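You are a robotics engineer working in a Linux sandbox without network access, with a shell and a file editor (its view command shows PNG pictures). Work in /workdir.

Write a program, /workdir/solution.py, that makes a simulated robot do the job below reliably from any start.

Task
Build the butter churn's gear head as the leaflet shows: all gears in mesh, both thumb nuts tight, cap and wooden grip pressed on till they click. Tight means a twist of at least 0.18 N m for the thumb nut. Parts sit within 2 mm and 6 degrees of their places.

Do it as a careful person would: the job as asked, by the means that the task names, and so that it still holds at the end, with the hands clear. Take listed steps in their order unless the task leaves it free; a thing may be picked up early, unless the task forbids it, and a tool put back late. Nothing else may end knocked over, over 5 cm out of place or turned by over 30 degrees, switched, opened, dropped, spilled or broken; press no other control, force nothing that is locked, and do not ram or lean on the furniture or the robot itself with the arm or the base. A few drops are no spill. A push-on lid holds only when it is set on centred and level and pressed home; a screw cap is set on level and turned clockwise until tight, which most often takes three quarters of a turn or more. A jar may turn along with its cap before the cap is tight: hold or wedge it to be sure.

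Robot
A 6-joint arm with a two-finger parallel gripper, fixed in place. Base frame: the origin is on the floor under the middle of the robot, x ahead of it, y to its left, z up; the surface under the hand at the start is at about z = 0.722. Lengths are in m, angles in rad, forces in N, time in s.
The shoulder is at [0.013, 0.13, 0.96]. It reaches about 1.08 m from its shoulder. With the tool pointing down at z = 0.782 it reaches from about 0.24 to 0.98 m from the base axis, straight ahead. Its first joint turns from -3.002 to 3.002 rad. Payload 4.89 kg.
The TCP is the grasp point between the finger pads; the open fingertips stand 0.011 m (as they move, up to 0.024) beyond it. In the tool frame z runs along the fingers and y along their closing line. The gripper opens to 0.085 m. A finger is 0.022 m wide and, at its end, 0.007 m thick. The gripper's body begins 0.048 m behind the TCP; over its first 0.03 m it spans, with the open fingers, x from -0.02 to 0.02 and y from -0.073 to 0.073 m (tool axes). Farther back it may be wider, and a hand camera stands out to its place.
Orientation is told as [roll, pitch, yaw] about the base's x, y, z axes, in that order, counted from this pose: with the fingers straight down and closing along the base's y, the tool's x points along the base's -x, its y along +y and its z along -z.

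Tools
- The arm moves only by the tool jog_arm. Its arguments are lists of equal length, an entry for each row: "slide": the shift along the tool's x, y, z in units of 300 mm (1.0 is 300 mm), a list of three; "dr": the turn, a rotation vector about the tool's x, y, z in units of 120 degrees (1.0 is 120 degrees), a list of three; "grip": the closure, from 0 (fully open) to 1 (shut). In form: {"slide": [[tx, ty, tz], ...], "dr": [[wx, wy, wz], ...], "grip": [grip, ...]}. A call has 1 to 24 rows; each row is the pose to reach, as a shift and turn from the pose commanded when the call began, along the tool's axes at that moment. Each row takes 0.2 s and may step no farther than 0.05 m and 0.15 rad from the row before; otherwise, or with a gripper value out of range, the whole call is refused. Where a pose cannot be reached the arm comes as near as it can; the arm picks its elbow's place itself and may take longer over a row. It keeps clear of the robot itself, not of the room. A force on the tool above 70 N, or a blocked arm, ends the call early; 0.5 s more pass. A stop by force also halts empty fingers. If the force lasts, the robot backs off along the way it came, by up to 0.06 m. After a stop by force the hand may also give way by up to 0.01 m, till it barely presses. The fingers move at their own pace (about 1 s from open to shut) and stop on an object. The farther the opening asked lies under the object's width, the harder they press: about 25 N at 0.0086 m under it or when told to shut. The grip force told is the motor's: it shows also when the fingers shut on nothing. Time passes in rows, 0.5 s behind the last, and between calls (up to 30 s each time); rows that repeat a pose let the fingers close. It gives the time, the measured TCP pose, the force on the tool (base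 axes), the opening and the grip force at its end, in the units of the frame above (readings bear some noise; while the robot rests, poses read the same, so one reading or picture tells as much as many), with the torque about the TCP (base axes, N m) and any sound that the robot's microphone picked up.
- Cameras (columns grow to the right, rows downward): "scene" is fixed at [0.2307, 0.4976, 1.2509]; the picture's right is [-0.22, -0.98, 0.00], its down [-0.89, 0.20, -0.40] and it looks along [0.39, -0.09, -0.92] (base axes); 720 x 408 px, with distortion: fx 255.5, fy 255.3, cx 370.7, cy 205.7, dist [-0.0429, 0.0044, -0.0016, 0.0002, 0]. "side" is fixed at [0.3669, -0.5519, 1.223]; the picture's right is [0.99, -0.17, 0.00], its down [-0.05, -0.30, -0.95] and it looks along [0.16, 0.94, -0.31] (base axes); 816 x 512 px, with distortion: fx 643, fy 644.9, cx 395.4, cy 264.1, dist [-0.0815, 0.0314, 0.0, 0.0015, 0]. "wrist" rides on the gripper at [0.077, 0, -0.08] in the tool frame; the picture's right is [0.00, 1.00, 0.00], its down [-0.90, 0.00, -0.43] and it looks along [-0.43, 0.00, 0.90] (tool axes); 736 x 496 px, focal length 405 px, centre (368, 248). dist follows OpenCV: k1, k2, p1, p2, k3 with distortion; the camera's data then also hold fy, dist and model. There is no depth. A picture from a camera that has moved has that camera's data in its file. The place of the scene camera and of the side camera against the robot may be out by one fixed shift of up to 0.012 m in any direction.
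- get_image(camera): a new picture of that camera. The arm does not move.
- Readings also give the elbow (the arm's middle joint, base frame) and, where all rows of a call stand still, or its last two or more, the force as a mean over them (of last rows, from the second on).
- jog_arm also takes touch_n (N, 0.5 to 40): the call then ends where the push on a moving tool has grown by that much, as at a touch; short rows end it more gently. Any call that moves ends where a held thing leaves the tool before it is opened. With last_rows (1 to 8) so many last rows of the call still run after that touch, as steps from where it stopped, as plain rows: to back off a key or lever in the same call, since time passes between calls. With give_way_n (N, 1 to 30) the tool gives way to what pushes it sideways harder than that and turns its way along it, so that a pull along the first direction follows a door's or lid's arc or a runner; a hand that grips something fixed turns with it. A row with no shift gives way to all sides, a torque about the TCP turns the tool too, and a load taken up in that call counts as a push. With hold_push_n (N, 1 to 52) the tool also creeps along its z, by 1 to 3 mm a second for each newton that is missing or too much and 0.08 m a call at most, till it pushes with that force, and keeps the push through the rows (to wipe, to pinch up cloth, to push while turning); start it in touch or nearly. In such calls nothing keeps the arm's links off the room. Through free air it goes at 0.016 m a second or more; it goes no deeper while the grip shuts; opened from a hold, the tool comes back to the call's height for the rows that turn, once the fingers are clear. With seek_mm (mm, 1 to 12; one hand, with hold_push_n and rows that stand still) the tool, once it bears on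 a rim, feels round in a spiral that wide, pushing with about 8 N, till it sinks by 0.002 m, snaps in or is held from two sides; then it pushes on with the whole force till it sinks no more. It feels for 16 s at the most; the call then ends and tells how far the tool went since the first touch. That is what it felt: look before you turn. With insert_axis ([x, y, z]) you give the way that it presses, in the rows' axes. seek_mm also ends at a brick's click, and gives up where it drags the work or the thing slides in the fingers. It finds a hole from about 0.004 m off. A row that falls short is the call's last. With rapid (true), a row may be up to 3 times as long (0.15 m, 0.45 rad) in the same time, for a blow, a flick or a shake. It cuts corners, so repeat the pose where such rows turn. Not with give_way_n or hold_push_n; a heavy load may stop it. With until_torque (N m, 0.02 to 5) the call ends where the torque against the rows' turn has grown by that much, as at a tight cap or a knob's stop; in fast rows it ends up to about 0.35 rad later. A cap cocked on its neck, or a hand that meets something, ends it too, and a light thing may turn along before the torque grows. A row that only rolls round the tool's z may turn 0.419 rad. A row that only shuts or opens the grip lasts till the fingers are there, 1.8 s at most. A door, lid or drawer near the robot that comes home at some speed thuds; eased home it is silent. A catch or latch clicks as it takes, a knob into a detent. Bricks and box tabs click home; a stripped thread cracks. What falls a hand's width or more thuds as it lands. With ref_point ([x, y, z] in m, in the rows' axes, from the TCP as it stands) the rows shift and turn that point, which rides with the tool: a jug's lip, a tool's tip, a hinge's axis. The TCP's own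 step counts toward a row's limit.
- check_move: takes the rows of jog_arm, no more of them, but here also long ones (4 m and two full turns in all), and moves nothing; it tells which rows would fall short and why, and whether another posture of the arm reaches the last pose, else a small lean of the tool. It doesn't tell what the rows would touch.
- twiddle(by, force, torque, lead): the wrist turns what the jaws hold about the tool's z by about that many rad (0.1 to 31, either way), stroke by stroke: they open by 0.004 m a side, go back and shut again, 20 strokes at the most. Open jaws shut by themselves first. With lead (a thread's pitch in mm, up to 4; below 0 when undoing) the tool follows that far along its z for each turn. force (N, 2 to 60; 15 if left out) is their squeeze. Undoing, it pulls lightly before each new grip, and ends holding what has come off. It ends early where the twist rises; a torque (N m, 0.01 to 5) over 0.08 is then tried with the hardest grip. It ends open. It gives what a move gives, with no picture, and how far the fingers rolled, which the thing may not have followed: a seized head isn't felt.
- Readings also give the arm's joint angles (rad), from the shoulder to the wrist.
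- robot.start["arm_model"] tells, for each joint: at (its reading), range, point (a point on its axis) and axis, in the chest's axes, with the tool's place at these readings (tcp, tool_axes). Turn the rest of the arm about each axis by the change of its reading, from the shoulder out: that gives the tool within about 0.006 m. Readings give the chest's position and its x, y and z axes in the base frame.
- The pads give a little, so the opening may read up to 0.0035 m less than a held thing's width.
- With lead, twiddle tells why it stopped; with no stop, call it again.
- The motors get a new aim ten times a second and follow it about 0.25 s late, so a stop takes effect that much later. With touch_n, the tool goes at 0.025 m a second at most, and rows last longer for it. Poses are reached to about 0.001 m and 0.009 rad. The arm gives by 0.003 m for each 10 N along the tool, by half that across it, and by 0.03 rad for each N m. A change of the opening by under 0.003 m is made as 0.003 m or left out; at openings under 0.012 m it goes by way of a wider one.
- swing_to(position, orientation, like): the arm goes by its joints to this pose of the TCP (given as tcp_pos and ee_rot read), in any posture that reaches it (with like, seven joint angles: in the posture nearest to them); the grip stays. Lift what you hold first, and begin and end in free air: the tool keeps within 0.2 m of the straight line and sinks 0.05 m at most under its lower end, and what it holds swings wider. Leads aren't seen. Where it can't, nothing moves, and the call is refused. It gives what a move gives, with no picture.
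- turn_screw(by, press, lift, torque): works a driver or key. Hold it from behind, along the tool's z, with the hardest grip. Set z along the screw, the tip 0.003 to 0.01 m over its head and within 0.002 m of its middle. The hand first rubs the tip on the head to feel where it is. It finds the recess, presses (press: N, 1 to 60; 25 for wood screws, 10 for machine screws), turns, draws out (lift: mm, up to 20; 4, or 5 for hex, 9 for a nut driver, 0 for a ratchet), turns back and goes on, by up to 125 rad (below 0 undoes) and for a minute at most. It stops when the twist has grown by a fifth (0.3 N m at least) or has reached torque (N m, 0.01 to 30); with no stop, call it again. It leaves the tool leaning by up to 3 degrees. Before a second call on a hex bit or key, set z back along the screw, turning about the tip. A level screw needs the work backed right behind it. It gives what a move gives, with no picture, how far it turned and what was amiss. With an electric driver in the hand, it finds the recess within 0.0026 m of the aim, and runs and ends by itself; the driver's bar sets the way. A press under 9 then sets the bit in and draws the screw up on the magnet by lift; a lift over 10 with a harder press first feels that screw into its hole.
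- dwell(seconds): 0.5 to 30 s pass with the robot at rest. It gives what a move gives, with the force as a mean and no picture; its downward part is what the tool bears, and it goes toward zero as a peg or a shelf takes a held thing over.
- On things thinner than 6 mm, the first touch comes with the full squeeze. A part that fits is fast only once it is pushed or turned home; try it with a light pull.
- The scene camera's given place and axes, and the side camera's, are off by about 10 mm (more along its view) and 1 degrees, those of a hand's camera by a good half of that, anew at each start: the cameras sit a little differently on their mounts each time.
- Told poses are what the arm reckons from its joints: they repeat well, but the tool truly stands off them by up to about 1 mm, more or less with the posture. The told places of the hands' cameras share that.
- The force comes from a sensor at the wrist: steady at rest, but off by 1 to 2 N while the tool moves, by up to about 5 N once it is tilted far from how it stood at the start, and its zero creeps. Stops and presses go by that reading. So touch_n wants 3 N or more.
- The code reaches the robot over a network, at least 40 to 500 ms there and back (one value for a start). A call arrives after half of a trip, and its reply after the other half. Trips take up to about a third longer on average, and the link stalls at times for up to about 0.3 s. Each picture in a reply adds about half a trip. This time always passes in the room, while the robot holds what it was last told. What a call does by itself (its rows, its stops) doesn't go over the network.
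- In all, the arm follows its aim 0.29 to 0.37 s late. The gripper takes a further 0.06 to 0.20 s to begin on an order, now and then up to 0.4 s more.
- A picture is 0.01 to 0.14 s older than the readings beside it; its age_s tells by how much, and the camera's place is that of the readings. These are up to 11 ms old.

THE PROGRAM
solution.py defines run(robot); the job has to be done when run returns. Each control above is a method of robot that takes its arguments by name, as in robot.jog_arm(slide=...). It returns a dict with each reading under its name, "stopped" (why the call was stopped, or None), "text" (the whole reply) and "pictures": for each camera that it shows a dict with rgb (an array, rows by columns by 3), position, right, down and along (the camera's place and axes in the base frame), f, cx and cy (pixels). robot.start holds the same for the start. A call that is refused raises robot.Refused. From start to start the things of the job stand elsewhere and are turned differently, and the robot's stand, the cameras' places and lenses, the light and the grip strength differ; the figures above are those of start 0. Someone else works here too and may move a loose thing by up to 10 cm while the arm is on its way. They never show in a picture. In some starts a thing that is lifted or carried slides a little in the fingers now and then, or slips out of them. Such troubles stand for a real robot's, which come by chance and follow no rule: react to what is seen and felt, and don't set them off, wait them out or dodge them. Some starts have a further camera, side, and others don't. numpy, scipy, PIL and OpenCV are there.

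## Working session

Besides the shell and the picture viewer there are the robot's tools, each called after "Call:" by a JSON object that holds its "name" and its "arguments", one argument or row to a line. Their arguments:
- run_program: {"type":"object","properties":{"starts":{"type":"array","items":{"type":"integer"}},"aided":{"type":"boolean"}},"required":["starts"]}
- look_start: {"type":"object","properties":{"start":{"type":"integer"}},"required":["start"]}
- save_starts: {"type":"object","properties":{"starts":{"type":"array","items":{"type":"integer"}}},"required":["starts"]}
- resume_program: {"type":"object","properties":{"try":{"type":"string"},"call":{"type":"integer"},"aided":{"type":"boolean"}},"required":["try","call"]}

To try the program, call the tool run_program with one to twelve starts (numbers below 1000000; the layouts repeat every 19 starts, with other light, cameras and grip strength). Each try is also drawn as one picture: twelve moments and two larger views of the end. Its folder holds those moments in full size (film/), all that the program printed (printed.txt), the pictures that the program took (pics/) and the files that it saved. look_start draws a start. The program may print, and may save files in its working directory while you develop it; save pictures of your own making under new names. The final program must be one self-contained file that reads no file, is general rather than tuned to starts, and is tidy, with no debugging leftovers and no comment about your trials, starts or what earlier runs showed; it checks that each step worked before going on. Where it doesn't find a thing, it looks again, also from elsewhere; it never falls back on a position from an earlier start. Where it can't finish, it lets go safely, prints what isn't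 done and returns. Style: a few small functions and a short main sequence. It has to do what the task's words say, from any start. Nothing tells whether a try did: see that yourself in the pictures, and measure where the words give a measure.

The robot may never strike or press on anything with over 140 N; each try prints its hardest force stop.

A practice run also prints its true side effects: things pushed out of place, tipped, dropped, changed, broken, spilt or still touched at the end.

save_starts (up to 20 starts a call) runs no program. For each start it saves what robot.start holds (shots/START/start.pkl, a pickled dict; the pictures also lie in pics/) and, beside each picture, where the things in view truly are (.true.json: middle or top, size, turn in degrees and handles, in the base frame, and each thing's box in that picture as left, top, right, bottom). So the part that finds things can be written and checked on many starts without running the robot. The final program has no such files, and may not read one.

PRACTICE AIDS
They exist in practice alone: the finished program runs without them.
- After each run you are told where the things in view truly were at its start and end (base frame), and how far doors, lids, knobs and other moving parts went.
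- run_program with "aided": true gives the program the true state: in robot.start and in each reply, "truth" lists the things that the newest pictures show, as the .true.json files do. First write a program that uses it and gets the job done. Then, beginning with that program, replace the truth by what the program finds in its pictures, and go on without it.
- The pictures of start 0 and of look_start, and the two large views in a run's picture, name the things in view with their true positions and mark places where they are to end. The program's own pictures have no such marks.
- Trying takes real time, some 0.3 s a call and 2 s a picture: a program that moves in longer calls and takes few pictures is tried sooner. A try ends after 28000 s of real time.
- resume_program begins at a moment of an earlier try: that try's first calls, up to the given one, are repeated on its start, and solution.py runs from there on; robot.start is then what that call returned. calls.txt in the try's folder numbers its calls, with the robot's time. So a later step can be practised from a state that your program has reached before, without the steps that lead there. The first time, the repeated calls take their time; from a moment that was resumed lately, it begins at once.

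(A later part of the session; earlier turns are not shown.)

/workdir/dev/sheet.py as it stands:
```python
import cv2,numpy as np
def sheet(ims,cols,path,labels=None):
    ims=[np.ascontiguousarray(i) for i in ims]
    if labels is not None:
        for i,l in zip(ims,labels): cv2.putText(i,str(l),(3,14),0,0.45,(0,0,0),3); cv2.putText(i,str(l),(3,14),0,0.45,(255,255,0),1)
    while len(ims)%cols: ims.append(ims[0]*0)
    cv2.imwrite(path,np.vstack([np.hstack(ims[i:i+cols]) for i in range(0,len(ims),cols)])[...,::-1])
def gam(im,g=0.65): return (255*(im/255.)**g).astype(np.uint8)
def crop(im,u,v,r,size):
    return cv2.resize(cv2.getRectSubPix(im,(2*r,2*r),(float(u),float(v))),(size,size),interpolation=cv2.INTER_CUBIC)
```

```bash
cd /workdir && ls && cat build && wc -l src/* dev/*.py && cat src/a_geometry.py src/b_shapes.py
```

```text
build
dev
pics
py
runs
shots
solution.py
src
start0
tools_list.py
#!/bin/bash
cd /workdir; cat src/[a-z]_*.py "$@" > solution.py
   86 src/a_geometry.py
  183 src/b_shapes.py
  135 src/c_vision.py
   83 src/d_arm.py
   26 dev/ba.py
   55 dev/base.py
    8 dev/data.py
   58 dev/dv.py
   26 dev/e1.py
   19 dev/e2.py
   28 dev/e3.py
   17 dev/e4.py
   14 dev/e5.py
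   13 dev/geo.py
   28 dev/hooks.py
   77 dev/m0.py
   77 dev/m1.py
   22 dev/m2.py
   29 dev/m3.py
   10 dev/sheet.py
    6 dev/show.py
  168 dev/vis.py
 1168 total
"""Assembles the butter churn's gear head with the hand camera and the wrist's force sensor.

Lengths are in mm and angles in rad. A pose is a 4 x 4 matrix. A part's origin is the middle of
its underside, with z along its bore; the case's x runs along its pins, towards the pinions.
"""
from dataclasses import dataclass

import cv2
import numpy as np
from scipy.linalg import block_diag
from scipy.spatial.transform import Rotation

X, Y, Z = np.eye(3)
TABLE = 722.0
DOWN = np.diag([-1.0, 1.0, -1.0])


class Trouble(Exception):
    """A step went wrong in a way that a fresh look and another try may mend."""


# ---------------------------------------------------------------- poses

def unit(v):
    return v / (np.linalg.norm(v, axis=-1, keepdims=True) + 1e-12)


def turn(rotvec):
    return Rotation.from_rotvec(rotvec).as_matrix()


def frame(place=(0, 0, 0), axes=np.eye(3)):
    pose = np.eye(4)
    pose[:3, :3], pose[:3, 3] = axes, place
    return pose


def spin(angle, axis=Z):
    return frame(axes=turn(axis * angle))


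def inv(pose):
    return frame(-pose[:3, :3].T @ pose[:3, 3], pose[:3, :3].T)


def apply(pose, points):
    return points @ pose[:3, :3].T + pose[:3, 3]


def nudge(pose, step):
    """The pose after a shift and a turn (six numbers) along its own axes."""
    return pose @ frame(step[:3], turn(step[3:]))


def between(first, second):
    """The step that nudges the first pose into the second."""
    step = inv(first) @ second
    return np.r_[step[:3, 3], Rotation.from_matrix(step[:3, :3]).as_rotvec()]


def swing(start, end):
    """The rotation vector of the shortest turn from one direction to another."""
    axis = np.cross(start, end)
    return unit(axis) * np.arctan2(np.linalg.norm(axis), start @ end)


def angle_between(a, b):
    return np.arccos(np.clip(unit(a) @ unit(b), -1, 1))


def wrap(angle, period=2 * np.pi):
    return (angle + period / 2) % period - period / 2


def span(reach, step):
    return np.arange(-round(reach / step), round(reach / step) + 1) * step


def circle(count):
    return np.arange(count) * 2 * np.pi / count


def grid(*axes):
    return np.stack(np.meshgrid(*axes, indexing="ij"), -1).reshape(-1, len(axes))


# ---------------------------------------------------------------- shapes

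class Shape:
    """A body of cones and boxes that stand along z, with the edges that a camera can see."""

    def __init__(self, pitch=2.0):
        self.pitch, self.cones, self.boxes, self.flanks = pitch, [], [], []
        self.points = self.tangents = self.skin = np.zeros((0, 3))

    def spread(self, length, least=2):
        count = max(least, round(length / self.pitch))
        return (np.arange(count) + 0.5) / count

    def edge(self, points, tangents):
        self.points = np.vstack([self.points, points])
        self.tangents = np.vstack([self.tangents, np.broadcast_to(tangents, points.shape)])
        return self

    def line(self, a, b):
        way = np.subtract(b, a)
        return self.edge(a + np.outer(self.spread(np.linalg.norm(way)), way), unit(way))

    def ring(self, z, r, x=0.0):
        a = 2 * np.pi * self.spread(2 * np.pi * r, 14)
        return self.edge(np.c_[x + r * np.cos(a), r * np.sin(a), z + 0 * a],
                         np.c_[-np.sin(a), np.cos(a), 0 * a])

    def square(self, z, half):
        corners = [(half, half, z), (-half, half, z), (-half, -half, z), (half, -half, z)]
        for k in range(4):
            self.line(corners[k - 1], corners[k])
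        return self

    def lathe(self, *profile, x=0.0, rings=True, flanks=True):
        """Adds a turned body, given as pairs of height and radius."""
        for (z0, r0), (z1, r1) in zip(profile, profile[1:]):
            self.cones.append((x, z0, r0, z1, r1))
            if flanks:
                self.flanks.append(self.cones[-1])
            k, a = grid(np.linspace(0, 1, int((z1 - z0) / 5) + 2), circle(int(1.5 * r0) + 4)).T
            r = r0 + (r1 - r0) * k
            self.skin = np.vstack([self.skin, np.c_[x + r * np.cos(a), r * np.sin(a), z0 + (z1 - z0) * k]])
        for z, r in profile if rings else ():
            self.ring(z, r, x)
        return self

    def block(self, *profile, x=0.0):
        """Adds a turned body that has no clear outline."""
        return self.lathe(*profile, x=x, rings=False, flanks=False)

    def box(self, low, high, edges=True):
        low, high = np.minimum(low, high), np.maximum(low, high)
        self.boxes.append(((low + high) / 2, (high - low) / 2))
        cells = grid(*(np.linspace(a, b, int((b - a) / 8) + 2) for a, b in zip(low, high)))
        self.skin = np.vstack([self.skin, cells[((cells == low) | (cells == high)).any(1)]])
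        for corner in grid(*zip(low, high)) if edges else ():
            for k in np.flatnonzero(corner == low):
                self.line(corner, np.where(np.arange(3) == k, high, corner))
        return self

    def outline(self, eye):
        """Points and tangents of the edges and of the round flanks as seen from the eye."""
        points, tangents = [self.points], [self.tangents]
        for x, z0, r0, z1, r1 in self.flanks:
            slope, k = (r1 - r0) / (z1 - z0), self.spread(z1 - z0, 1)
            cosine = (r0 + slope * (eye[2] - z0)) / max(np.hypot(eye[0] - x, eye[1]), 1e-6)
            for side in (-1, 1) if abs(cosine) < 1 else ():
                a, r = np.arctan2(eye[1], eye[0] - x) + side * np.arccos(cosine), r0 + (r1 - r0) * k
                points.append(np.c_[x + r * np.cos(a), r * np.sin(a), z0 + (z1 - z0) * k])
                tangents.append(np.tile(unit(np.r_[slope * np.cos(a), slope * np.sin(a), 1]), (len(k), 1)))
        return np.vstack(points), np.vstack(tangents)

    def distance(self, points):
        """Roughly how far each point is from the body; below zero inside it."""
        x, y, z = np.moveaxis(points.astype(np.float32), -1, 0)
        gap = np.full(x.shape, 1e3, np.float32)
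        for cx, z0, r0, z1, r1 in self.cones:
            radial = np.hypot(x - cx, y) - r0 - (r1 - r0) * np.clip((z - z0) / (z1 - z0), 0, 1)
            gap = np.minimum(gap, np.maximum(radial, np.maximum(z0 - z, z - z1)))
        for (cx, cy, cz), (hx, hy, hz) in self.boxes:
            gap = np.minimum(gap, np.maximum(np.maximum(abs(x - cx) - hx, abs(y - cy) - hy), abs(z - cz) - hz))
        return gap

    def hides(self, points, eye, margin=-0.02):
        """Which of the points the body hides from the eye."""
        steps = np.r_[0.6, 1.5, 3:min(np.ptp(self.skin, axis=0).max() + 60 * (margin > 0), 130):2.5]
        rays = points[:, None] + unit(eye - points)[:, None] * steps[:, None]
        return (self.distance(rays) < margin).any(1)


def finger_length(opening):
    """How far the fingertips stand beyond the TCP."""
    return np.sqrt(57.15 ** 2 - (opening / 2 - 5) ** 2) - 32.1


def hand_shape(opening):
    """The gripper with its camera, in the tool's frame."""
    hand, tip, y = Shape(), finger_length(opening), opening / 2
    for s in (-1, 1):
        hand.box((-11, s * y, tip - 38), (11, s * (y + 7), tip), False)
        hand.box((-8, s * y, tip - 45), (8, s * (y + 14), tip - 6), False)
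        hand.box((-14, s * y, -48), (14, s * (y + 18), tip - 34), False)
        hand.box((-14, s * y, -48), (14, s * min(y + 36, 73), tip - 44), False)
    hand.box((-20, -73, -80), (20, 73, -48), False)
    hand.box((-58, -25, -108), (104, 25, -68), False)
    return hand.block((-240, 42), (-78, 42))


def pad_shape(opening):
    """The light side faces of the finger pads, which the camera always sees."""
    pads, tip = Shape(), finger_length(opening)
    for s in (-1, 1):
        inner, outer = s * (opening / 2 + 1.75), s * (opening / 2 + 6.85)
        corners = [(11, inner, tip - 36.9), (11, inner, tip - 2.3), (11, outer, tip - 2.3), (11, outer, tip - 36.9)]
        for k in range(4):
            pads.line(corners[k - 1], corners[k])
    return pads.box((0, 0, 0), (1, 1, 1), False)


PLATE = 21.0
STUD_A, AXLE, PIN_3, PIN_4, PIN_5, STUD_B = -104.9, -52.9, -2.5, 40.3, 70.6, 104.9
PIN_TOPS = {STUD_A: 71.5, AXLE: 99.2, PIN_3: 51.5, PIN_4: 51.5, PIN_5: 51.5, STUD_B: 71.5}
CRANK_ARM = 82.0


def case_shape():
    case = Shape().box((-125, -52, 0), (125, 52, PLATE), False)
    for x, top in PIN_TOPS.items():
        case.lathe((PLATE, 3), (top - 1, 3), x=x).block((top - 1, 3), (top, 2), x=x)
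    return case


def tube(radius, height):
    return Shape().lathe((0, radius), (height, radius)).ring(height, 3.5).ring(0, 3.5)


@dataclass(eq=False)
class Kind:
    name: str
    shape: Shape
    width: float          # across the place where it is gripped
    band: tuple           # the heights between which the pads may bear
    ways: int = 0         # in how many turns it can be gripped; 0 for any

    @property
    def height(self):
        return self.shape.skin[:, 2].max()


CASE = Kind("gear case", case_shape(), 0, ())
BUSH = Kind("wide bush", tube(11, 11), 22, (3, 11))
COLLAR = Kind("collar", tube(8, 14), 16, (3, 14))
PILLAR = Kind("pillar", tube(9, 32), 18, (17, 32))
PINION = Kind("pinion", Shape().block((0, 17), (5, 17)).block((0, 12), (8, 12)).ring(8, 11.9)
              .lathe((8, 9), (17, 9)).ring(17, 3.9), 18, (9.5, 17))
DOUBLE = Kind("double gear", Shape().block((0, 29.5), (5, 29.5)).block((0, 24.5), (8, 24.5)).ring(8, 24.5)
              .block((8, 17), (20, 17)).lathe((22, 10), (31, 10)).ring(31, 3.9), 20, (23.5, 31))
DRIVE = Kind("drive gear", Shape().block((0, 37), (5, 37)).block((0, 32), (8, 32)).ring(8, 32)
             .lathe((8, 11.3), (44, 11.3)).box((-7.3, -7.3, 44), (7.3, 7.3, 57)).square(57, 3.7), 14.6, (45.5, 57), 4)
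BRIDGE = Kind("bridge", Shape(3).box((-119, -19, 0), (119, 19, 6)).ring(6, 3.5, STUD_A).ring(6, 3.5, STUD_B)
              .ring(6, 12.1, AXLE), 38, (-5, 6), 2)
NUT = Kind("thumb nut", Shape().lathe((0, 6.7), (5, 6.7)).lathe((5, 13.5), (14, 13.5)).ring(14, 3.9), 27, (4, 14))
CRANK = Kind("crank", Shape().lathe((0, 16), (12, 16)).square(12, 7.8).box((12, -8.5, 0), (74, 8.5, 10.5))
             .lathe((0, 11.7), (11.7, 11.7), x=CRANK_ARM).lathe((11.7, 4), (35, 4), x=CRANK_ARM), 17, (1.5, 10.5), 2)
CAP = Kind("axle cap", Shape().lathe((0, 11), (12.5, 11)).lathe((12.5, 11), (17, 5), rings=False), 22, (3, 12.5))
GRIP = Kind("wooden grip", Shape().lathe((0, 10.8), (24, 11.5), (35, 13.5), (44, 13.2), (52, 7), rings=False)
            .ring(0, 10.8).ring(0, 4.5).ring(52, 7), 27, (30, 45))


@dataclass(eq=False)
class Thing:
    kind: Kind
    pose: np.ndarray
    held: bool = False    # then the pose counts from the tool

    def pose_at(self, tool):
        return tool @ self.pose if self.held else self.pose

    @property
    def middle(self):
        return apply(self.pose, (self.kind.shape.skin.min(0) + self.kind.shape.skin.max(0)) / 2)
```

```bash
cd /workdir && cat src/c_vision.py src/d_arm.py
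```

```text
# ---------------------------------------------------------------- pictures

class Camera:
    """The hand camera: its lens and its pose in the tool's frame."""

    def __init__(self, picture, tool):
        left, _, right = np.linalg.svd(np.c_[picture["right"], picture["down"], picture["along"]])
        self.pose = self.told = inv(tool) @ frame(1000 * np.array(picture["position"]), left @ right)
        self.focal, self.centre = picture["f"], np.array([picture["cx"], picture["cy"]])

    def pixels(self, points):
        return points[..., :2] / np.maximum(points[..., 2:], 1) * self.focal + self.centre


class View:
    """A picture from the hand camera, prepared for finding edges."""

    def __init__(self, rgb, camera, tool, opening):
        self.rgb, self.camera, self.tool, self.opening = rgb, camera, tool, opening
        r, g, b = np.moveaxis(rgb.astype(np.float32), 2, 0)
        self.tones = cv2.GaussianBlur(np.dstack([(r + g + b) / 3, 0.8 * (r - g), 0.4 * (r + g) - 0.8 * b]), (0, 0), 0.7)
        gx, gy = (cv2.Sobel(self.tones, -1, k, 1 - k, scale=1 / 8) for k in (1, 0))
        xx, yy, xy = (gx * gx).sum(2), (gy * gy).sum(2), (gx * gy).sum(2)
        weight = 1 / (xx + yy + (0.03 * (self.tones[..., 0] + 30)) ** 2)
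        self.grain = cv2.GaussianBlur(np.dstack([(xx - yy) * weight, 2 * xy * weight]), (0, 0), 0.6)
        self.cover_hand()

    @property
    def pose(self):
        return self.tool @ self.camera.pose

    def cover_hand(self, margin=2):
        self.covered = np.ones(self.rgb.shape[:2], np.uint8)
        self.covered[3:-3, 3:-3] = 0
        for middle, half in hand_shape(self.opening).boxes[:9]:
            corners = self.project(apply(self.tool, middle + half * grid(*[(-1, 1)] * 3)))
            cv2.fillConvexPoly(self.covered, cv2.convexHull(corners.round().astype(np.int32)), 1)
        self.covered = cv2.dilate(self.covered, np.ones((2 * margin + 1,) * 2, np.uint8))

    def project(self, points):
        return self.camera.pixels(apply(inv(self.pose), points))

    def shows(self, pixels):
        u, v = np.moveaxis(np.clip(pixels, 0, np.array(self.covered.shape[::-1]) - 1).astype(int), -1, 0)
        return self.covered[v, u] == 0

    def sample(self, image, pixels):
        return cv2.remap(image, pixels.astype(np.float32), None, cv2.INTER_LINEAR, borderMode=cv2.BORDER_REPLICATE)

    def edges(self, thing, others=()):
        """The thing's edge points that this view shows, with their pixels and normals."""
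        pose, shape = thing.pose_at(self.tool), thing.kind.shape
        to_camera = inv(self.pose) @ pose
        eye = inv(to_camera)[:3, 3]
        points, tangents = shape.outline(eye)
        seen = apply(to_camera, points)
        pixels = self.camera.pixels(seen)
        way = self.camera.pixels(seen + 0.05 * tangents @ to_camera[:3, :3].T) - pixels
        keep = np.linalg.norm(way, axis=1) * seen[:, 2] > 0.0125 * self.camera.focal
        keep = np.flatnonzero(keep & (self.shows(pixels) | (thing.kind.name == "pads")))
        keep = keep[~shape.hides(points[keep], eye)]
        for other in others:
            to_other = inv(other.pose_at(self.tool)) @ pose
            keep = keep[~other.kind.shape.hides(apply(to_other, points[keep]), apply(to_other, eye), 0.5)]
        return points[keep], pixels[keep], unit(way[keep, ::-1] * (-1, 1))

    def nearest_edge(self, pixels, normals, reach):
        """Offset along each normal of the likeliest edge in the picture, and its strength."""
        steps = span(np.ceil(reach) + 1.5, 0.5)
        line = pixels[:, None] + normals[:, None] * steps[:, None]
        tones = sum(self.sample(self.tones, line + k * normals[:, None, ::-1] * (1, -1)) for k in (-1.2, 0, 1.2)) / 3
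        slope = np.linalg.norm(tones[:, 2:] - tones[:, :-2], axis=2)
        before, here, after = slope[:, :-2], slope[:, 1:-1], slope[:, 2:]
        strength = here / (here + 0.05 * (tones[:, 2:-2, 0] + 30)) * ((here >= before) & (here > after))
        best = np.arange(len(pixels)), np.argmax(strength * np.exp(-0.5 * (steps[2:-2] / reach) ** 2), axis=1)
        fine = (before - after)[best] / ((before - 2 * here + after)[best] - 1e-6)
        return steps[2:-2][best[1]] + 0.25 * np.clip(fine, -1, 1), strength[best]

    def pulls(self, thing, reach, others):
        """For each edge point: how it moves with the thing and with the camera, its offset and strength."""
        points, pixels, normals = self.edges(thing, others)
        if not len(points):
            return np.zeros((0, 14))
        to_camera = inv(self.pose) @ thing.pose_at(self.tool)
        seen = apply(to_camera, points)
        rate = np.c_[normals, -(normals * seen[:, :2]).sum(1) / seen[:, 2]] * self.camera.focal / seen[:, 2:]
        own = rate @ to_camera[:3, :3]
        return np.column_stack([own, np.cross(points, own), -rate, -np.cross(seen, rate),
                                *self.nearest_edge(pixels, normals, reach)])


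def support(thing, views, shifts=np.zeros((1, 3)), others=()):
    """How well the pictures' edges back the thing's outline after each shift (in its parent's axes)."""
    total, count = np.zeros(len(shifts)), 0
    for view in views:
        points, _, normals = view.edges(thing, others)
        if len(points):
            to_camera = inv(view.camera.pose if thing.held else view.pose)
            seen = apply(to_camera @ thing.pose, points) + (shifts @ to_camera[:3, :3].T)[:, None]
            grain = view.sample(view.grain, view.camera.pixels(seen.astype(np.float32)))
            total += grain[..., 0] @ (normals[:, 0] ** 2 - normals[:, 1] ** 2) + grain[..., 1] @ (2 * normals.prod(1))
            count += len(points)
    return total / max(count, 30)


def refine(things, views, doubts, reaches=(4, 3, 2, 1.5, 1.5), others=(), camera_doubt=None, priors=None):
    """Moves the things, and with camera_doubt the camera too, till their outlines lie on the pictures' edges."""
    camera, priors = views[0].camera, priors or [thing.pose for thing in things]
    stiffness = np.concatenate([*doubts, camera_doubt or [1e-6] * 6]) ** -2.0
    for reach in reaches:
        pulls = [np.vstack([view.pulls(thing, reach, others) for view in views]) for thing in things]
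        table = np.vstack(pulls)
        rates = np.c_[block_diag(*(p[:, :6] for p in pulls)), table[:, 6:12]]
        drift = [between(prior, thing.pose) for prior, thing in zip(priors, things)]
        drift = np.concatenate([*drift, between(camera.told, camera.pose) * bool(camera_doubt)])
        step = np.zeros(len(drift))
        for _ in range(4):
            weight = (table[:, 13] / (1 + ((table[:, 12] - rates @ step) / (0.3 * reach)) ** 2)) ** 2
            step = np.linalg.solve(rates.T @ (rates * weight[:, None]) + np.diag(stiffness),
                                   rates.T @ (weight * table[:, 12]) - stiffness * drift)
        for thing, part in zip(things, step.reshape(-1, 6)):
            thing.pose = nudge(thing.pose, part)
        if camera_doubt:
            camera.pose = nudge(camera.pose, step[-6:])


def slide(thing, views, shifts, turns=(np.eye(4),), others=()):
    """Moves the thing to the best backed of the given shifts and turns, and returns that support."""
    trials = [Thing(thing.kind, thing.pose @ change, thing.held) for change in turns]
    scores = np.array([support(trial, views, shifts, others) for trial in trials])
    best_turn, best_shift = np.unravel_index(scores.argmax(), scores.shape)
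    thing.pose = frame(shifts[best_shift]) @ trials[best_turn].pose
    return scores.max()


# ---------------------------------------------------------------- the arm

def tool_axes(yaw, pitch=0.0):
    """Fingers down and turned by yaw; a pitch below zero swings them away from the camera."""
    return turn(Z * yaw) @ turn(Y * pitch) @ DOWN


def lean_and_yaw(pose):
    lean = swing(-Z, pose[:3, 2])
    level = turn(-lean) @ pose[:3, :3] @ DOWN
    return lean, np.arctan2(level[1, 0], level[0, 0])


def posture(pose):
    """The arm's stretch, its last joint's angle and the middles of its wrist joints for a tool pose."""
    shoulder = np.array([60, 0, 960])
    wrist = pose[:3, 3] - 241.8 * pose[:3, 2] - shoulder
    heading = np.arctan2(wrist[1], wrist[0]) - np.arcsin(133.9 / max(np.hypot(*wrist[:2]), 134))
    across = np.array([-np.sin(heading), np.cos(heading), 0])
    back = unit(np.cross(across, pose[:3, 2]))
    forearm = wrist + 99.7 * back - 133.9 * across
    joints = shoulder + np.array([wrist, wrist + 99.7 * back, forearm])
    return np.linalg.norm(forearm), np.arctan2(-back @ pose[:3, 1], back @ pose[:3, 0]), joints


def reachable(pose):
    stretch, roll, _ = posture(pose)
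    return 250 < stretch < 811 and abs(roll) < 2.95


class Arm:
    """Moves the tool to poses in the base frame and takes pictures."""

    def __init__(self, robot):
        self.robot, self.closure = robot, 0.0
        self.read(robot.start)
        self.aim = self.pose
        self.camera = Camera(robot.start["pictures"]["wrist"], self.pose)

    def read(self, reply):
        self.reply, self.opening = reply, 1000 * reply["gripper_width"]
        self.pose = frame(1000 * np.array(reply["tcp_pos"]), Rotation.from_euler("xyz", reply["ee_rot"]).as_matrix() @ DOWN)
        self.force = np.array(reply["ft_force"])

    def follow(self, path, **options):
        """Runs through the poses; returns False if the move ended early."""
        for first in range(0, len(path), 24):
            steps = np.array([between(self.aim, pose) for pose in path[first:first + 24]])
            self.read(self.robot.jog_arm(slide=(steps[:, :3] / 300).tolist(), dr=(steps[:, 3:] / np.radians(120)).tolist(),
                                         grip=[self.closure] * len(steps), **options))
            self.aim = path[first:first + 24][-1]
            if self.reply["stopped"] or "hold_push_n" in options or np.linalg.norm(between(self.aim, self.pose)[:3]) > 4:
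                self.aim = self.pose
                return False
        return True

    def path(self, start, goal, step=40.0):
        """Poses along a straight line, turning the way round that the last joint allows."""
        (lean, yaw), (end_lean, end_yaw) = lean_and_yaw(start), lean_and_yaw(goal)
        roll = posture(start)[1] - posture(goal)[1]
        change, way = roll + wrap(end_yaw - yaw - roll), goal[:3, 3] - start[:3, 3]
        count = int(max(np.linalg.norm(way) / step, (abs(change) + np.linalg.norm(end_lean - lean)) / 0.14)) + 1
        return [frame(start[:3, 3] + k * way, turn(lean + k * (end_lean - lean)) @ tool_axes(yaw + k * change))
                for k in np.arange(1, count + 1) / count]

    def move(self, *goals, step=40.0, **options):
        legs = [self.path(a, b, step) for a, b in zip((self.aim, *goals), goals)]
        return self.follow(sum(legs, []) + [goals[-1]], **options)

    def set_opening(self, opening):
        self.closure = float(np.clip(1 - opening / 85.3, 0, 1))
        self.follow([self.aim] * 2)

    def look(self):
        reply = self.robot.get_image(camera="wrist")
        return View(reply["pictures"]["wrist"]["rgb"], self.camera, self.pose, self.opening)

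    def viewpoint(self, target, yaw, pitch, distance):
        """The tool pose that has the target straight before the camera."""
        axes = tool_axes(yaw, pitch)
        return frame(target - axes @ apply(self.camera.pose, Z * distance), axes)
```

```bash
cd /workdir && cat dev/hooks.py dev/m0.py dev/m2.py dev/m3.py dev/show.py
```

```text
# ======== dev hooks
import pickle as _pk, time as _time
np.set_printoptions(precision=2,suppress=True,linewidth=200)
SHOTS=[]; STATE={}
_look=Arm.look
def _look2(self):
    reply=self.robot.get_image(camera="wrist"); STATE['truth']=reply.get('truth'); STATE['calls']=STATE.get('calls',0)+1
    v=View(reply["pictures"]["wrist"]["rgb"], self.camera, self.pose, self.opening)
    SHOTS.append(dict(rgb=cv2.imencode('.png',v.rgb)[1],tool=v.tool,opening=v.opening,cam=self.camera.pose.copy(),told=self.camera.told,truth=reply.get('truth'),t=self.reply['time'],tag=STATE.get('tag')))
    return v
Arm.look=_look2
def save_shots(): _pk.dump(SHOTS,open('shots.pkl','wb'))
def tell(arm,label):
    r=arm.reply; print('%6.1f'%r['time'],label,'p',arm.pose[:3,3],'F',arm.force,'M',np.array(r['moment']),'w %.1f'%arm.opening,'g',r['grasp_force'],'|',r['stopped'] or '',{k:v for k,v in r.items() if k not in ('stopped','text','time','tcp_pos','ee_rot','ft_force','moment','gripper_width','grasp_force','joint angles','elbow',"joints allow a turn about the tool's z of",'pictures','truth','chest position','chest axes')} or '')
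KINDS={k.name:k for k in (CASE,BUSH,COLLAR,PILLAR,PINION,DOUBLE,DRIVE,BRIDGE,NUT,CRANK,CAP,GRIP)}
def true_things(start):
    import glob,json
    th={}
    for f in glob.glob(f'/workdir/shots/{start%19}/pics/*.true.json'):
        for t in json.load(open(f))['things']: th[(t['name'],tuple(t['centre']))]=t
    return [from_truth(th[k]) for k in sorted(th)]
def from_truth(t):
    k=KINDS[t['name']]; R=turn(Z*np.radians(t['yaw']))
    if t['tilt']>3: R=(R@turn(-Y*np.radians(t['tilt'])) if t['tilt']>60 else turn(unit(np.array([1.,-1,0]))*np.radians(t['tilt']))@R)
    mid=(k.shape.skin.min(0)+k.shape.skin.max(0))/2
    return Thing(k,frame(1000*np.array(t['centre'])-R@mid,R))

def calibrate(arm,case):
    arm.set_opening(60); views=[]
    c=apply(case.pose,Z*45)
    for yaw,pitch,dist,off in [(-80,12,.24,30),(-25,-15,.30,-30),(30,14,.22,0),(85,-18,.30,40),(140,5,.25,-40),(180,14,.33,0)]:
        p=arm.viewpoint(c,np.radians(yaw),np.radians(pitch),1000*dist); p=p@frame(Y*off)
        if not reachable(p): print('skip',yaw); continue
        arm.move(p); views.append(arm.look())
    pads=Thing(Kind('pads',pad_shape(arm.opening),0,()),np.eye(4),True)
    cam=arm.camera; sight=unit(np.array([11,0,5])-cam.pose[:3,3])
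    q=slide(pads,views[::2],grid(span(13,.5),span(13,.5),span(14,3.5))@np.array([Y,np.cross(Y,sight),sight]))
    refine([pads],views,[[3]*3+[1e-4]*3]); cam.pose=inv(pads.pose)@cam.pose; pads.pose=np.eye(4)
    for v in views: v.cover_hand()
    q2=slide(case,views,grid(span(5,1),span(5,1),span(4,2)),[spin(a)@spin(b,Y) for a in span(.01,.01) for b in span(.02,.02)])
    refine([case,pads],views,[[5,5,5,.02,.02,.03],[.4]*3+[.002]*3],(4,3,3,2,2,1.5,1.5),camera_doubt=[6,6,6,.01,.01,.01])
    print('cal',q,q2,support(case,views),support(pads,views),between(cam.told,cam.pose)*[1,1,1,57,57,57],'pads',between(np.eye(4),pads.pose)*[1,1,1,57,57,57],'case',case.pose[:3,3],case.pose[:3,2])
    return views

def clearance(tool,opening,things):
    hand=hand_shape(opening); P=np.vstack([apply(inv(tool)@t.pose,t.kind.shape.skin) for t in things])
    return hand.distance(P).min()
def up(T,z): return frame(Z*(max(z-T[2,3],0)))@T
def travel(arm,goal,z=900): arm.move(up(arm.aim,z),up(goal,z),goal)
def coax(kind,yaw,x=0): return frame([x,0,kind.band[0]+finger_length(kind.width)],tool_axes(yaw))

def pick(arm,part,things,x=0,yaws=None):
    k=part.kind; rest=[t for t in things if t is not part]
    yaws=circle(k.ways or 24) if yaws is None else yaws
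    def best(): return max(yaws,key=lambda a:min(clearance(part.pose@coax(k,a,x),k.width+12,rest),8)-100*(not reachable(part.pose@coax(k,a,x)))-abs(posture(part.pose@coax(k,a,x))[1]))
    a=best(); G=coax(k,a,x)
    travel(arm,part.pose@G@frame(-Z*(60+k.height-k.band[0]+(60 if k is BRIDGE else 0)))); arm.set_opening(max(k.width+12,45)); v=arm.look(); p0=part.pose.copy()
    q=slide(part,[v],grid(span(6,.5),span(6,.5),[0])); refine([part],[v],[[2,2,.5,.01,.01,.03 if k.ways else 1e-4]])
    print(k.name,'found %.2f %.2f'%(q,support(part,[v])[0]),between(p0,part.pose),'clear %.1f'%clearance(part.pose@G,k.width+12,rest))
    arm.set_opening(k.width+12)
    arm.move(part.pose@G@frame(-Z*15)); arm.move(part.pose@G,step=5,touch_n=6); tell(arm,'down'); print('   err',between(part.pose@G,arm.pose)*[1,1,1,57,57,57])
    arm.set_opening(0); tell(arm,'shut')
    part.pose=inv(arm.pose)@part.pose; part.held=True; part.pose[1,3]=0

def hover(arm,part,case,things,seat,top,yaws):
    k=part.kind
    def tool(a,h=0): return case.pose@seat@frame(Z*h)@spin(a)@inv(part.pose)
    a=min(yaws,key=lambda a:abs(posture(tool(a))[1])); h=top-seat[2,3]+8
    travel(arm,tool(a,h),max(900,850+k.band[0]+24)); tell(arm,'hover'); v=arm.look()
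    p0,c0=part.pose.copy(),case.pose.copy(); placed=[t for t in things if getattr(t,'on',0)]
    refine([part],[v],[[1,1,1,.02,.02,.01]]); refine([case],[v],[[1,1,.5,.002,.002,.005]],(3,2,1.5,1.5),others=[part]+placed)
    print('   inhand',inv(p0)[:3,:3].T@between(p0,part.pose)[:3],57*p0[:3,:3]@between(p0,part.pose)[3:],support(part,[v]),'case',between(c0,case.pose)*[1,1,1,57,57,57],support(case,[v],others=[part]+placed))
    return (lambda h,b=0:tool(a+b,h)),h

def square_yaws(part):
    a=np.arctan2(*(inv(part.pose)[1::-1,0])); return [-a,np.pi-a]

def fit_on(arm,part,case,things,x,z,stop=0.):
    tool,h=hover(arm,part,case,things,frame([x,0,PLATE+z]),PIN_TOPS[x],square_yaws(part))
    arm.move(tool(h-5)); print('   err',between(tool(h-5),arm.pose)*[1,1,1,57,57,57])
    for hh in [h-12,max(h-18,stop),max(stop,10),stop-(0 if stop else 1.5)]:
        if hh>h-12: continue
        ok=arm.move(tool(hh),step=1.5,touch_n=8); tell(arm,'  h %.1f/%.1f'%(between(tool(0),arm.pose)[2]*-1,hh))
        if not ok: break
    if not ok and -between(tool(0),arm.pose)[2]>stop+2 and part.kind in (PINION,DOUBLE,DRIVE):
        h1=-between(tool(0),arm.pose)[2]
        arm.follow([tool(h1,b) for b in (.05,.1,.15,.2,.25,.2,.1,0)]); tell(arm,'  wiggle')
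        arm.move(tool(-1),step=1,touch_n=8); tell(arm,'  h %.1f'%(between(tool(0),arm.pose)[2]*-1))
    arm.set_opening(part.kind.width+10); arm.move(up(arm.aim,880)); tell(arm,'left')
    part.pose,part.held,part.on=tool(0)@part.pose,False,1

def restore(robot,path):
    cam,told,L=_pk.load(open(path,'rb'))
    robot.start=dict(robot.start); pic=robot.get_image(camera='wrist'); 
    if 'tcp_pos' not in robot.start: robot.start=dict(robot.dwell(seconds=.5))
    robot.start['pictures']=pic['pictures']
    arm=Arm(robot); arm.camera.pose,arm.camera.told=cam,told; arm.closure=1-arm.opening/85.3
    things=[]
    for n,p,on in L: t=Thing(KINDS[n],p); t.on=on; things.append(t)
    for u in pic.get('truth') or []:
        if u['name']=='wooden grip': [t for t in things if t.kind is GRIP][0].pose=from_truth(u).pose
    return arm,things
def store(arm,things): _pk.dump((arm.camera.pose,arm.camera.told,[(t.kind.name,t.pose,getattr(t,'on',0)) for t in things]),open('state.pkl','wb'))
def run(robot):
    arm,things=restore(robot,'/workdir/runs/011_start8/state.pkl'); get=lambda k:[t for t in things if t.kind is k and not getattr(t,'on',0)][-1]
    case=get(CASE); case.pose=case.pose@frame(Z*.3)
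    try:
        b=get(BRIDGE); pick(arm,b,things)
        tool,h=hover(arm,b,case,things,frame([0,0,PLATE+32]),99.2,[0]); v=arm.look()
        arm.move(tool(40)); 
        for hh in (30,22,16,12,5,-1.5):
            ok=arm.move(tool(hh),step=1.2,touch_n=8); tell(arm,'  h %.1f/%.1f'%(between(tool(0),arm.pose)[2]*-1,hh)); print(between(tool(hh),arm.pose)*[1,1,1,57,57,57])
            if hh==22: arm.look()
            if not ok: break
        arm.set_opening(50); arm.move(up(arm.aim,880)); b.pose,b.held,b.on=tool(0)@b.pose,False,1; arm.look()
        n=get(NUT); pick(arm,n,things)
        tool,h=hover(arm,n,case,things,frame([STUD_B,0,PLATE+38]),71.5,square_yaws(n))
        arm.move(tool(16)); ok=arm.move(tool(0),step=.8,touch_n=5); tell(arm,'  h %.1f'%(between(tool(0),arm.pose)[2]*-1)); arm.look()
        for i in range(5):
            arm.read(robot.twiddle(by=12.5,lead=1.0,torque=0.25,force=15)); arm.aim=arm.pose; tell(arm,'  tw h %.1f'%(between(tool(0),arm.pose)[2]*-1)); print(arm.reply['text'][:500]); arm.look()
            if arm.reply['stopped'] or 'twist' in arm.reply['text'][:300]: break
        n.pose,n.held,n.on=tool(0)@n.pose,False,1
        arm.set_opening(40); arm.move(up(arm.aim,880))
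        store(arm,things)
    finally: save_shots()
def press(arm,top,n):
    arm.set_opening(0); T=frame(top[:3,3]+Z*(finger_length(0)),arm.aim[:3,:3]); 
    arm.move(frame(Z*8)@T); 
    for f in n:
        arm.move(frame(-Z*12)@T,step=.8,touch_n=f); tell(arm,' press %g h %.1f'%(f,arm.pose[2,3]-T[2,3]))
def run(robot):
    arm,things=restore(robot,'/workdir/runs/012_start8/state.pkl'); get=lambda k:[t for t in things if t.kind is k and not getattr(t,'on',0)][-1]
    case=get(CASE)
    try:
        c=get(CRANK); pick(arm,c,things,x=33)
        tool,h=hover(arm,c,case,things,frame([AXLE,0,PLATE+55]),99.2,[0])
        for hh in (16,11,5,-1.5):
            ok=arm.move(tool(hh),step=1.2,touch_n=8); tell(arm,'  h %.1f/%.1f'%(between(tool(0),arm.pose)[2]*-1,hh))
            if not ok: break
        arm.set_opening(30); arm.move(up(arm.aim,900)); c.pose,c.held,c.on=tool(0)@c.pose,False,1; v=arm.look()
        p0=c.pose; refine([c],[v],[[1,1,1,.02,.02,.05]]); print('crank',between(p0,c.pose)*[1,1,1,57,57,57],support(c,[v]))
        n=get(CAP); pick(arm,n,things)
        tool,h=hover(arm,n,case,things,frame([AXLE,0,PLATE+68]),99.2,square_yaws(n))
        arm.move(tool(13))
        for f in (5,8,8,10):
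            ok=arm.move(tool(-8),step=.6,touch_n=f); tell(arm,'  h %.1f'%(between(tool(0),arm.pose)[2]*-1))
        arm.look(); arm.set_opening(34); arm.move(up(arm.aim,900)); n.pose,n.held,n.on=tool(0)@n.pose,False,1; v=arm.look()
        p0=n.pose; refine([n],[v],[[.3,.3,3,.02,.02,.05]]); print('cap',between(p0,n.pose)*[1,1,1,57,57,57],support(n,[v]))
        g=get(GRIP); V=[]
        for yaw in (0,1.6):
            travel(arm,arm.viewpoint(g.middle,yaw,0,230)); arm.set_opening(60); V.append(arm.look())
        print('grip',slide(g,V,grid(span(10,1),span(10,1),span(1,1)),[frame(Z*26)@spin(a,X)@frame(-Z*26) for a in span(.3,.1)])); refine([g],V,[[3,3,3,.1,.1,.001]]); print(support(g,V),g.pose)
        store(arm,things)
    finally: save_shots()
"""usage: show.py run idx... -> pics/t.png"""
import sys,pickle,cv2,numpy as np,glob
from sheet import *
S=pickle.load(open(glob.glob(f'/workdir/runs/{sys.argv[1]}*/shots.pkl')[0],'rb'))
I=[int(a) for a in sys.argv[2:]] or range(len(S)); k=1 if len(I)<=4 else .66 if len(I)<=9 else .5
sheet([cv2.resize(gam(cv2.imdecode(S[i]['rgb'],1),.8),None,fx=k,fy=k,interpolation=cv2.INTER_AREA)[::-1,::-1] for i in I],{1:2,.66:3,.5:4}[k],'/workdir/pics/t.png',['%d %.0fs %s'%(i%len(S),S[i]['t'],S[i]['tag'] or '') for i in I]); print(len(S))
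```

Call:
{"name": "resume_program", "arguments": {
  "try": "012_start8",
  "call": 204,
  "aided": true
}}

```text
start 8: the program ran to its end; ended at 624 s after 43 calls; force stops 0; side effects: none; picture: runs/013_start8/film.png
truly, at the start (base frame, m): gear case middle [0.502, 0.467, 0.781], turned -122.0 degrees; wide bush middle [0.675, 0.356, 0.737], turned -36.0 degrees; pinion middle [0.831, 0.097, 0.739], turned -149.0 degrees; collar middle [0.642, 0.198, 0.738], turned 24.0 degrees; pinion middle [0.753, 0.475, 0.739], turned 63.0 degrees; collar middle [0.651, 0.381, 0.738], turned -156.0 degrees; double gear middle [0.346, 0.607, 0.746], turned -10.0 degrees; drive gear middle [0.444, 0.75, 0.76], turned 62.0 degrees; pillar middle [0.795, 0.427, 0.747], turned -118.0 degrees; pillar middle [0.674, 0.539, 0.747], turned -44.0 degrees; bridge middle [0.83, 0.279, 0.746], turned -45.0 degrees; crank middle [0.238, 0.737, 0.749], turned 36.0 degrees; thumb nut middle [0.605, 0.269, 0.738], turned -154.0 degrees; thumb nut middle [0.579, 0.231, 0.73], turned 127.0 degrees; axle cap middle [0.232, 0.576, 0.73], turned 131.0 degrees; wooden grip middle [0.655, 0.462, 0.744], turned 158.0 degrees
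truly, at the end (base frame, m): gear case middle [0.503, 0.466, 0.781], turned -122.0 degrees; pinion middle [0.465, 0.407, 0.76], turned -122.0 degrees; collar middle [0.482, 0.432, 0.776], turned 85.0 degrees; pinion middle [0.482, 0.432, 0.76], turned 126.0 degrees; collar middle [0.465, 0.406, 0.776], turned -151.0 degrees; double gear middle [0.504, 0.468, 0.767], turned -17.0 degrees; drive gear middle [0.531, 0.511, 0.792], turned 65.0 degrees; pillar middle [0.446, 0.377, 0.768], turned -79.0 degrees; pillar middle [0.559, 0.555, 0.768], turned -18.0 degrees; bridge middle [0.503, 0.466, 0.787], turned -122.0 degrees; crank middle [0.515, 0.474, 0.823], turned -115.0 degrees; thumb nut middle [0.447, 0.378, 0.797], turned -132.0 degrees; thumb nut middle [0.579, 0.231, 0.73], turned 127.0 degrees; axle cap middle [0.531, 0.511, 0.831], turned 134.0 degrees; wooden grip middle [0.657, 0.468, 0.744], turned 78.0 degrees; grey work board middle [0.667, 0.526, 0.732], turned -45.0 degrees
-0.02  0.01] w 34.4 g 0.1 | stopped in row 5: the force on the tool changed by as much as was asked; the commanded pose now lies on the row's line, as far along as the tool got {'stopped in row 5': "the force on the tool changed by as much as was asked; the commanded pose now lies on the row's line, as far along as the tool got"}
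   err [-0.9  -0.82 -4.87  0.23 -0.07  0.19]
 589.9 shut p [233.5 576.8 754.8] F [ 1.  -1.1  3.4] M [ 0.1  -0.01  0.  ] w 22.1 g 42.9 |  {'mean force': [0.6, -1.2, 2.79]}
 593.5 hover p [531.  512.1 870.6] F [-0.2 -0.8  1.1] M [0.13 0.   0.  ] w 22.1 g 42.9 |  
   inhand [ 0.37  0.1  -0.04] [ 0.03  0.04 -0.  ] [0.62] case [-0.01  0.    0.   -0.    0.   -0.  ] [-0.05]
 600.5   h 2.7 p [531.7 512.6 855.8] F [ 0.6 -0.9  1.6] M [ 0.13 -0.02  0.01] w 22.1 g 42.5 | stopped in row 22: the force on the tool changed by as much as was asked; the commanded pose now lies on the row's line, as far along as the tool got {'stopped in row 22': "the force on the tool changed by as much as was asked; the commanded pose now lies on the row's line, as far along as the tool got"}
 602.8   h 2.7 p [531.5 512.4 855.8] F [ 0.9 -0.8  2.2] M [ 0.1  -0.02 -0.01] w 22.1 g 42.2 | stopped in row 8: the force on the tool changed by as much as was asked; the commanded pose now lies on the row's line, as far along as the tool got {'stopped in row 8': "the force on the tool changed by as much as was asked; the commanded pose now lies on the row's line, as far along as the tool got"}
 605.5   h 2.7 p [531.3 512.3 855.8] F [ 1.1 -0.7  1.8] M [0.15 0.02 0.  ] w 22.1 g 42.9 | stopped in row 9: the force on the tool changed by as much as was asked; the commanded pose now lies on the row's line, as far along as the tool got {'stopped in row 9': "the force on the tool changed by as much as was asked; the commanded pose now lies on the row's line, as far along as the tool got"}
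 608.5   h 2.7 p [531.2 512.3 855.8] F [ 0.7 -0.5  2.2] M [ 0.09  0.05 -0.01] w 22.1 g 43.0 | stopped in row 11: the force on the tool changed by as much as was asked; the commanded pose now lies on the row's line, as far along as the tool got {'stopped in row 11': "the force on the tool changed by as much as was asked; the commanded pose now lies on the row's line, as far along as the tool got"}
cap [-0.55 -0.16  3.43  0.34 -0.75  0.  ] [0.86]
grip 0.1580536180630954
[0.16] [[  0.01  -0.99   0.14 663.47]
 [  0.09  -0.14  -0.99 501.74]
 [  1.     0.02   0.08 741.68]
 [  0.     0.     0.     1.  ]]
```

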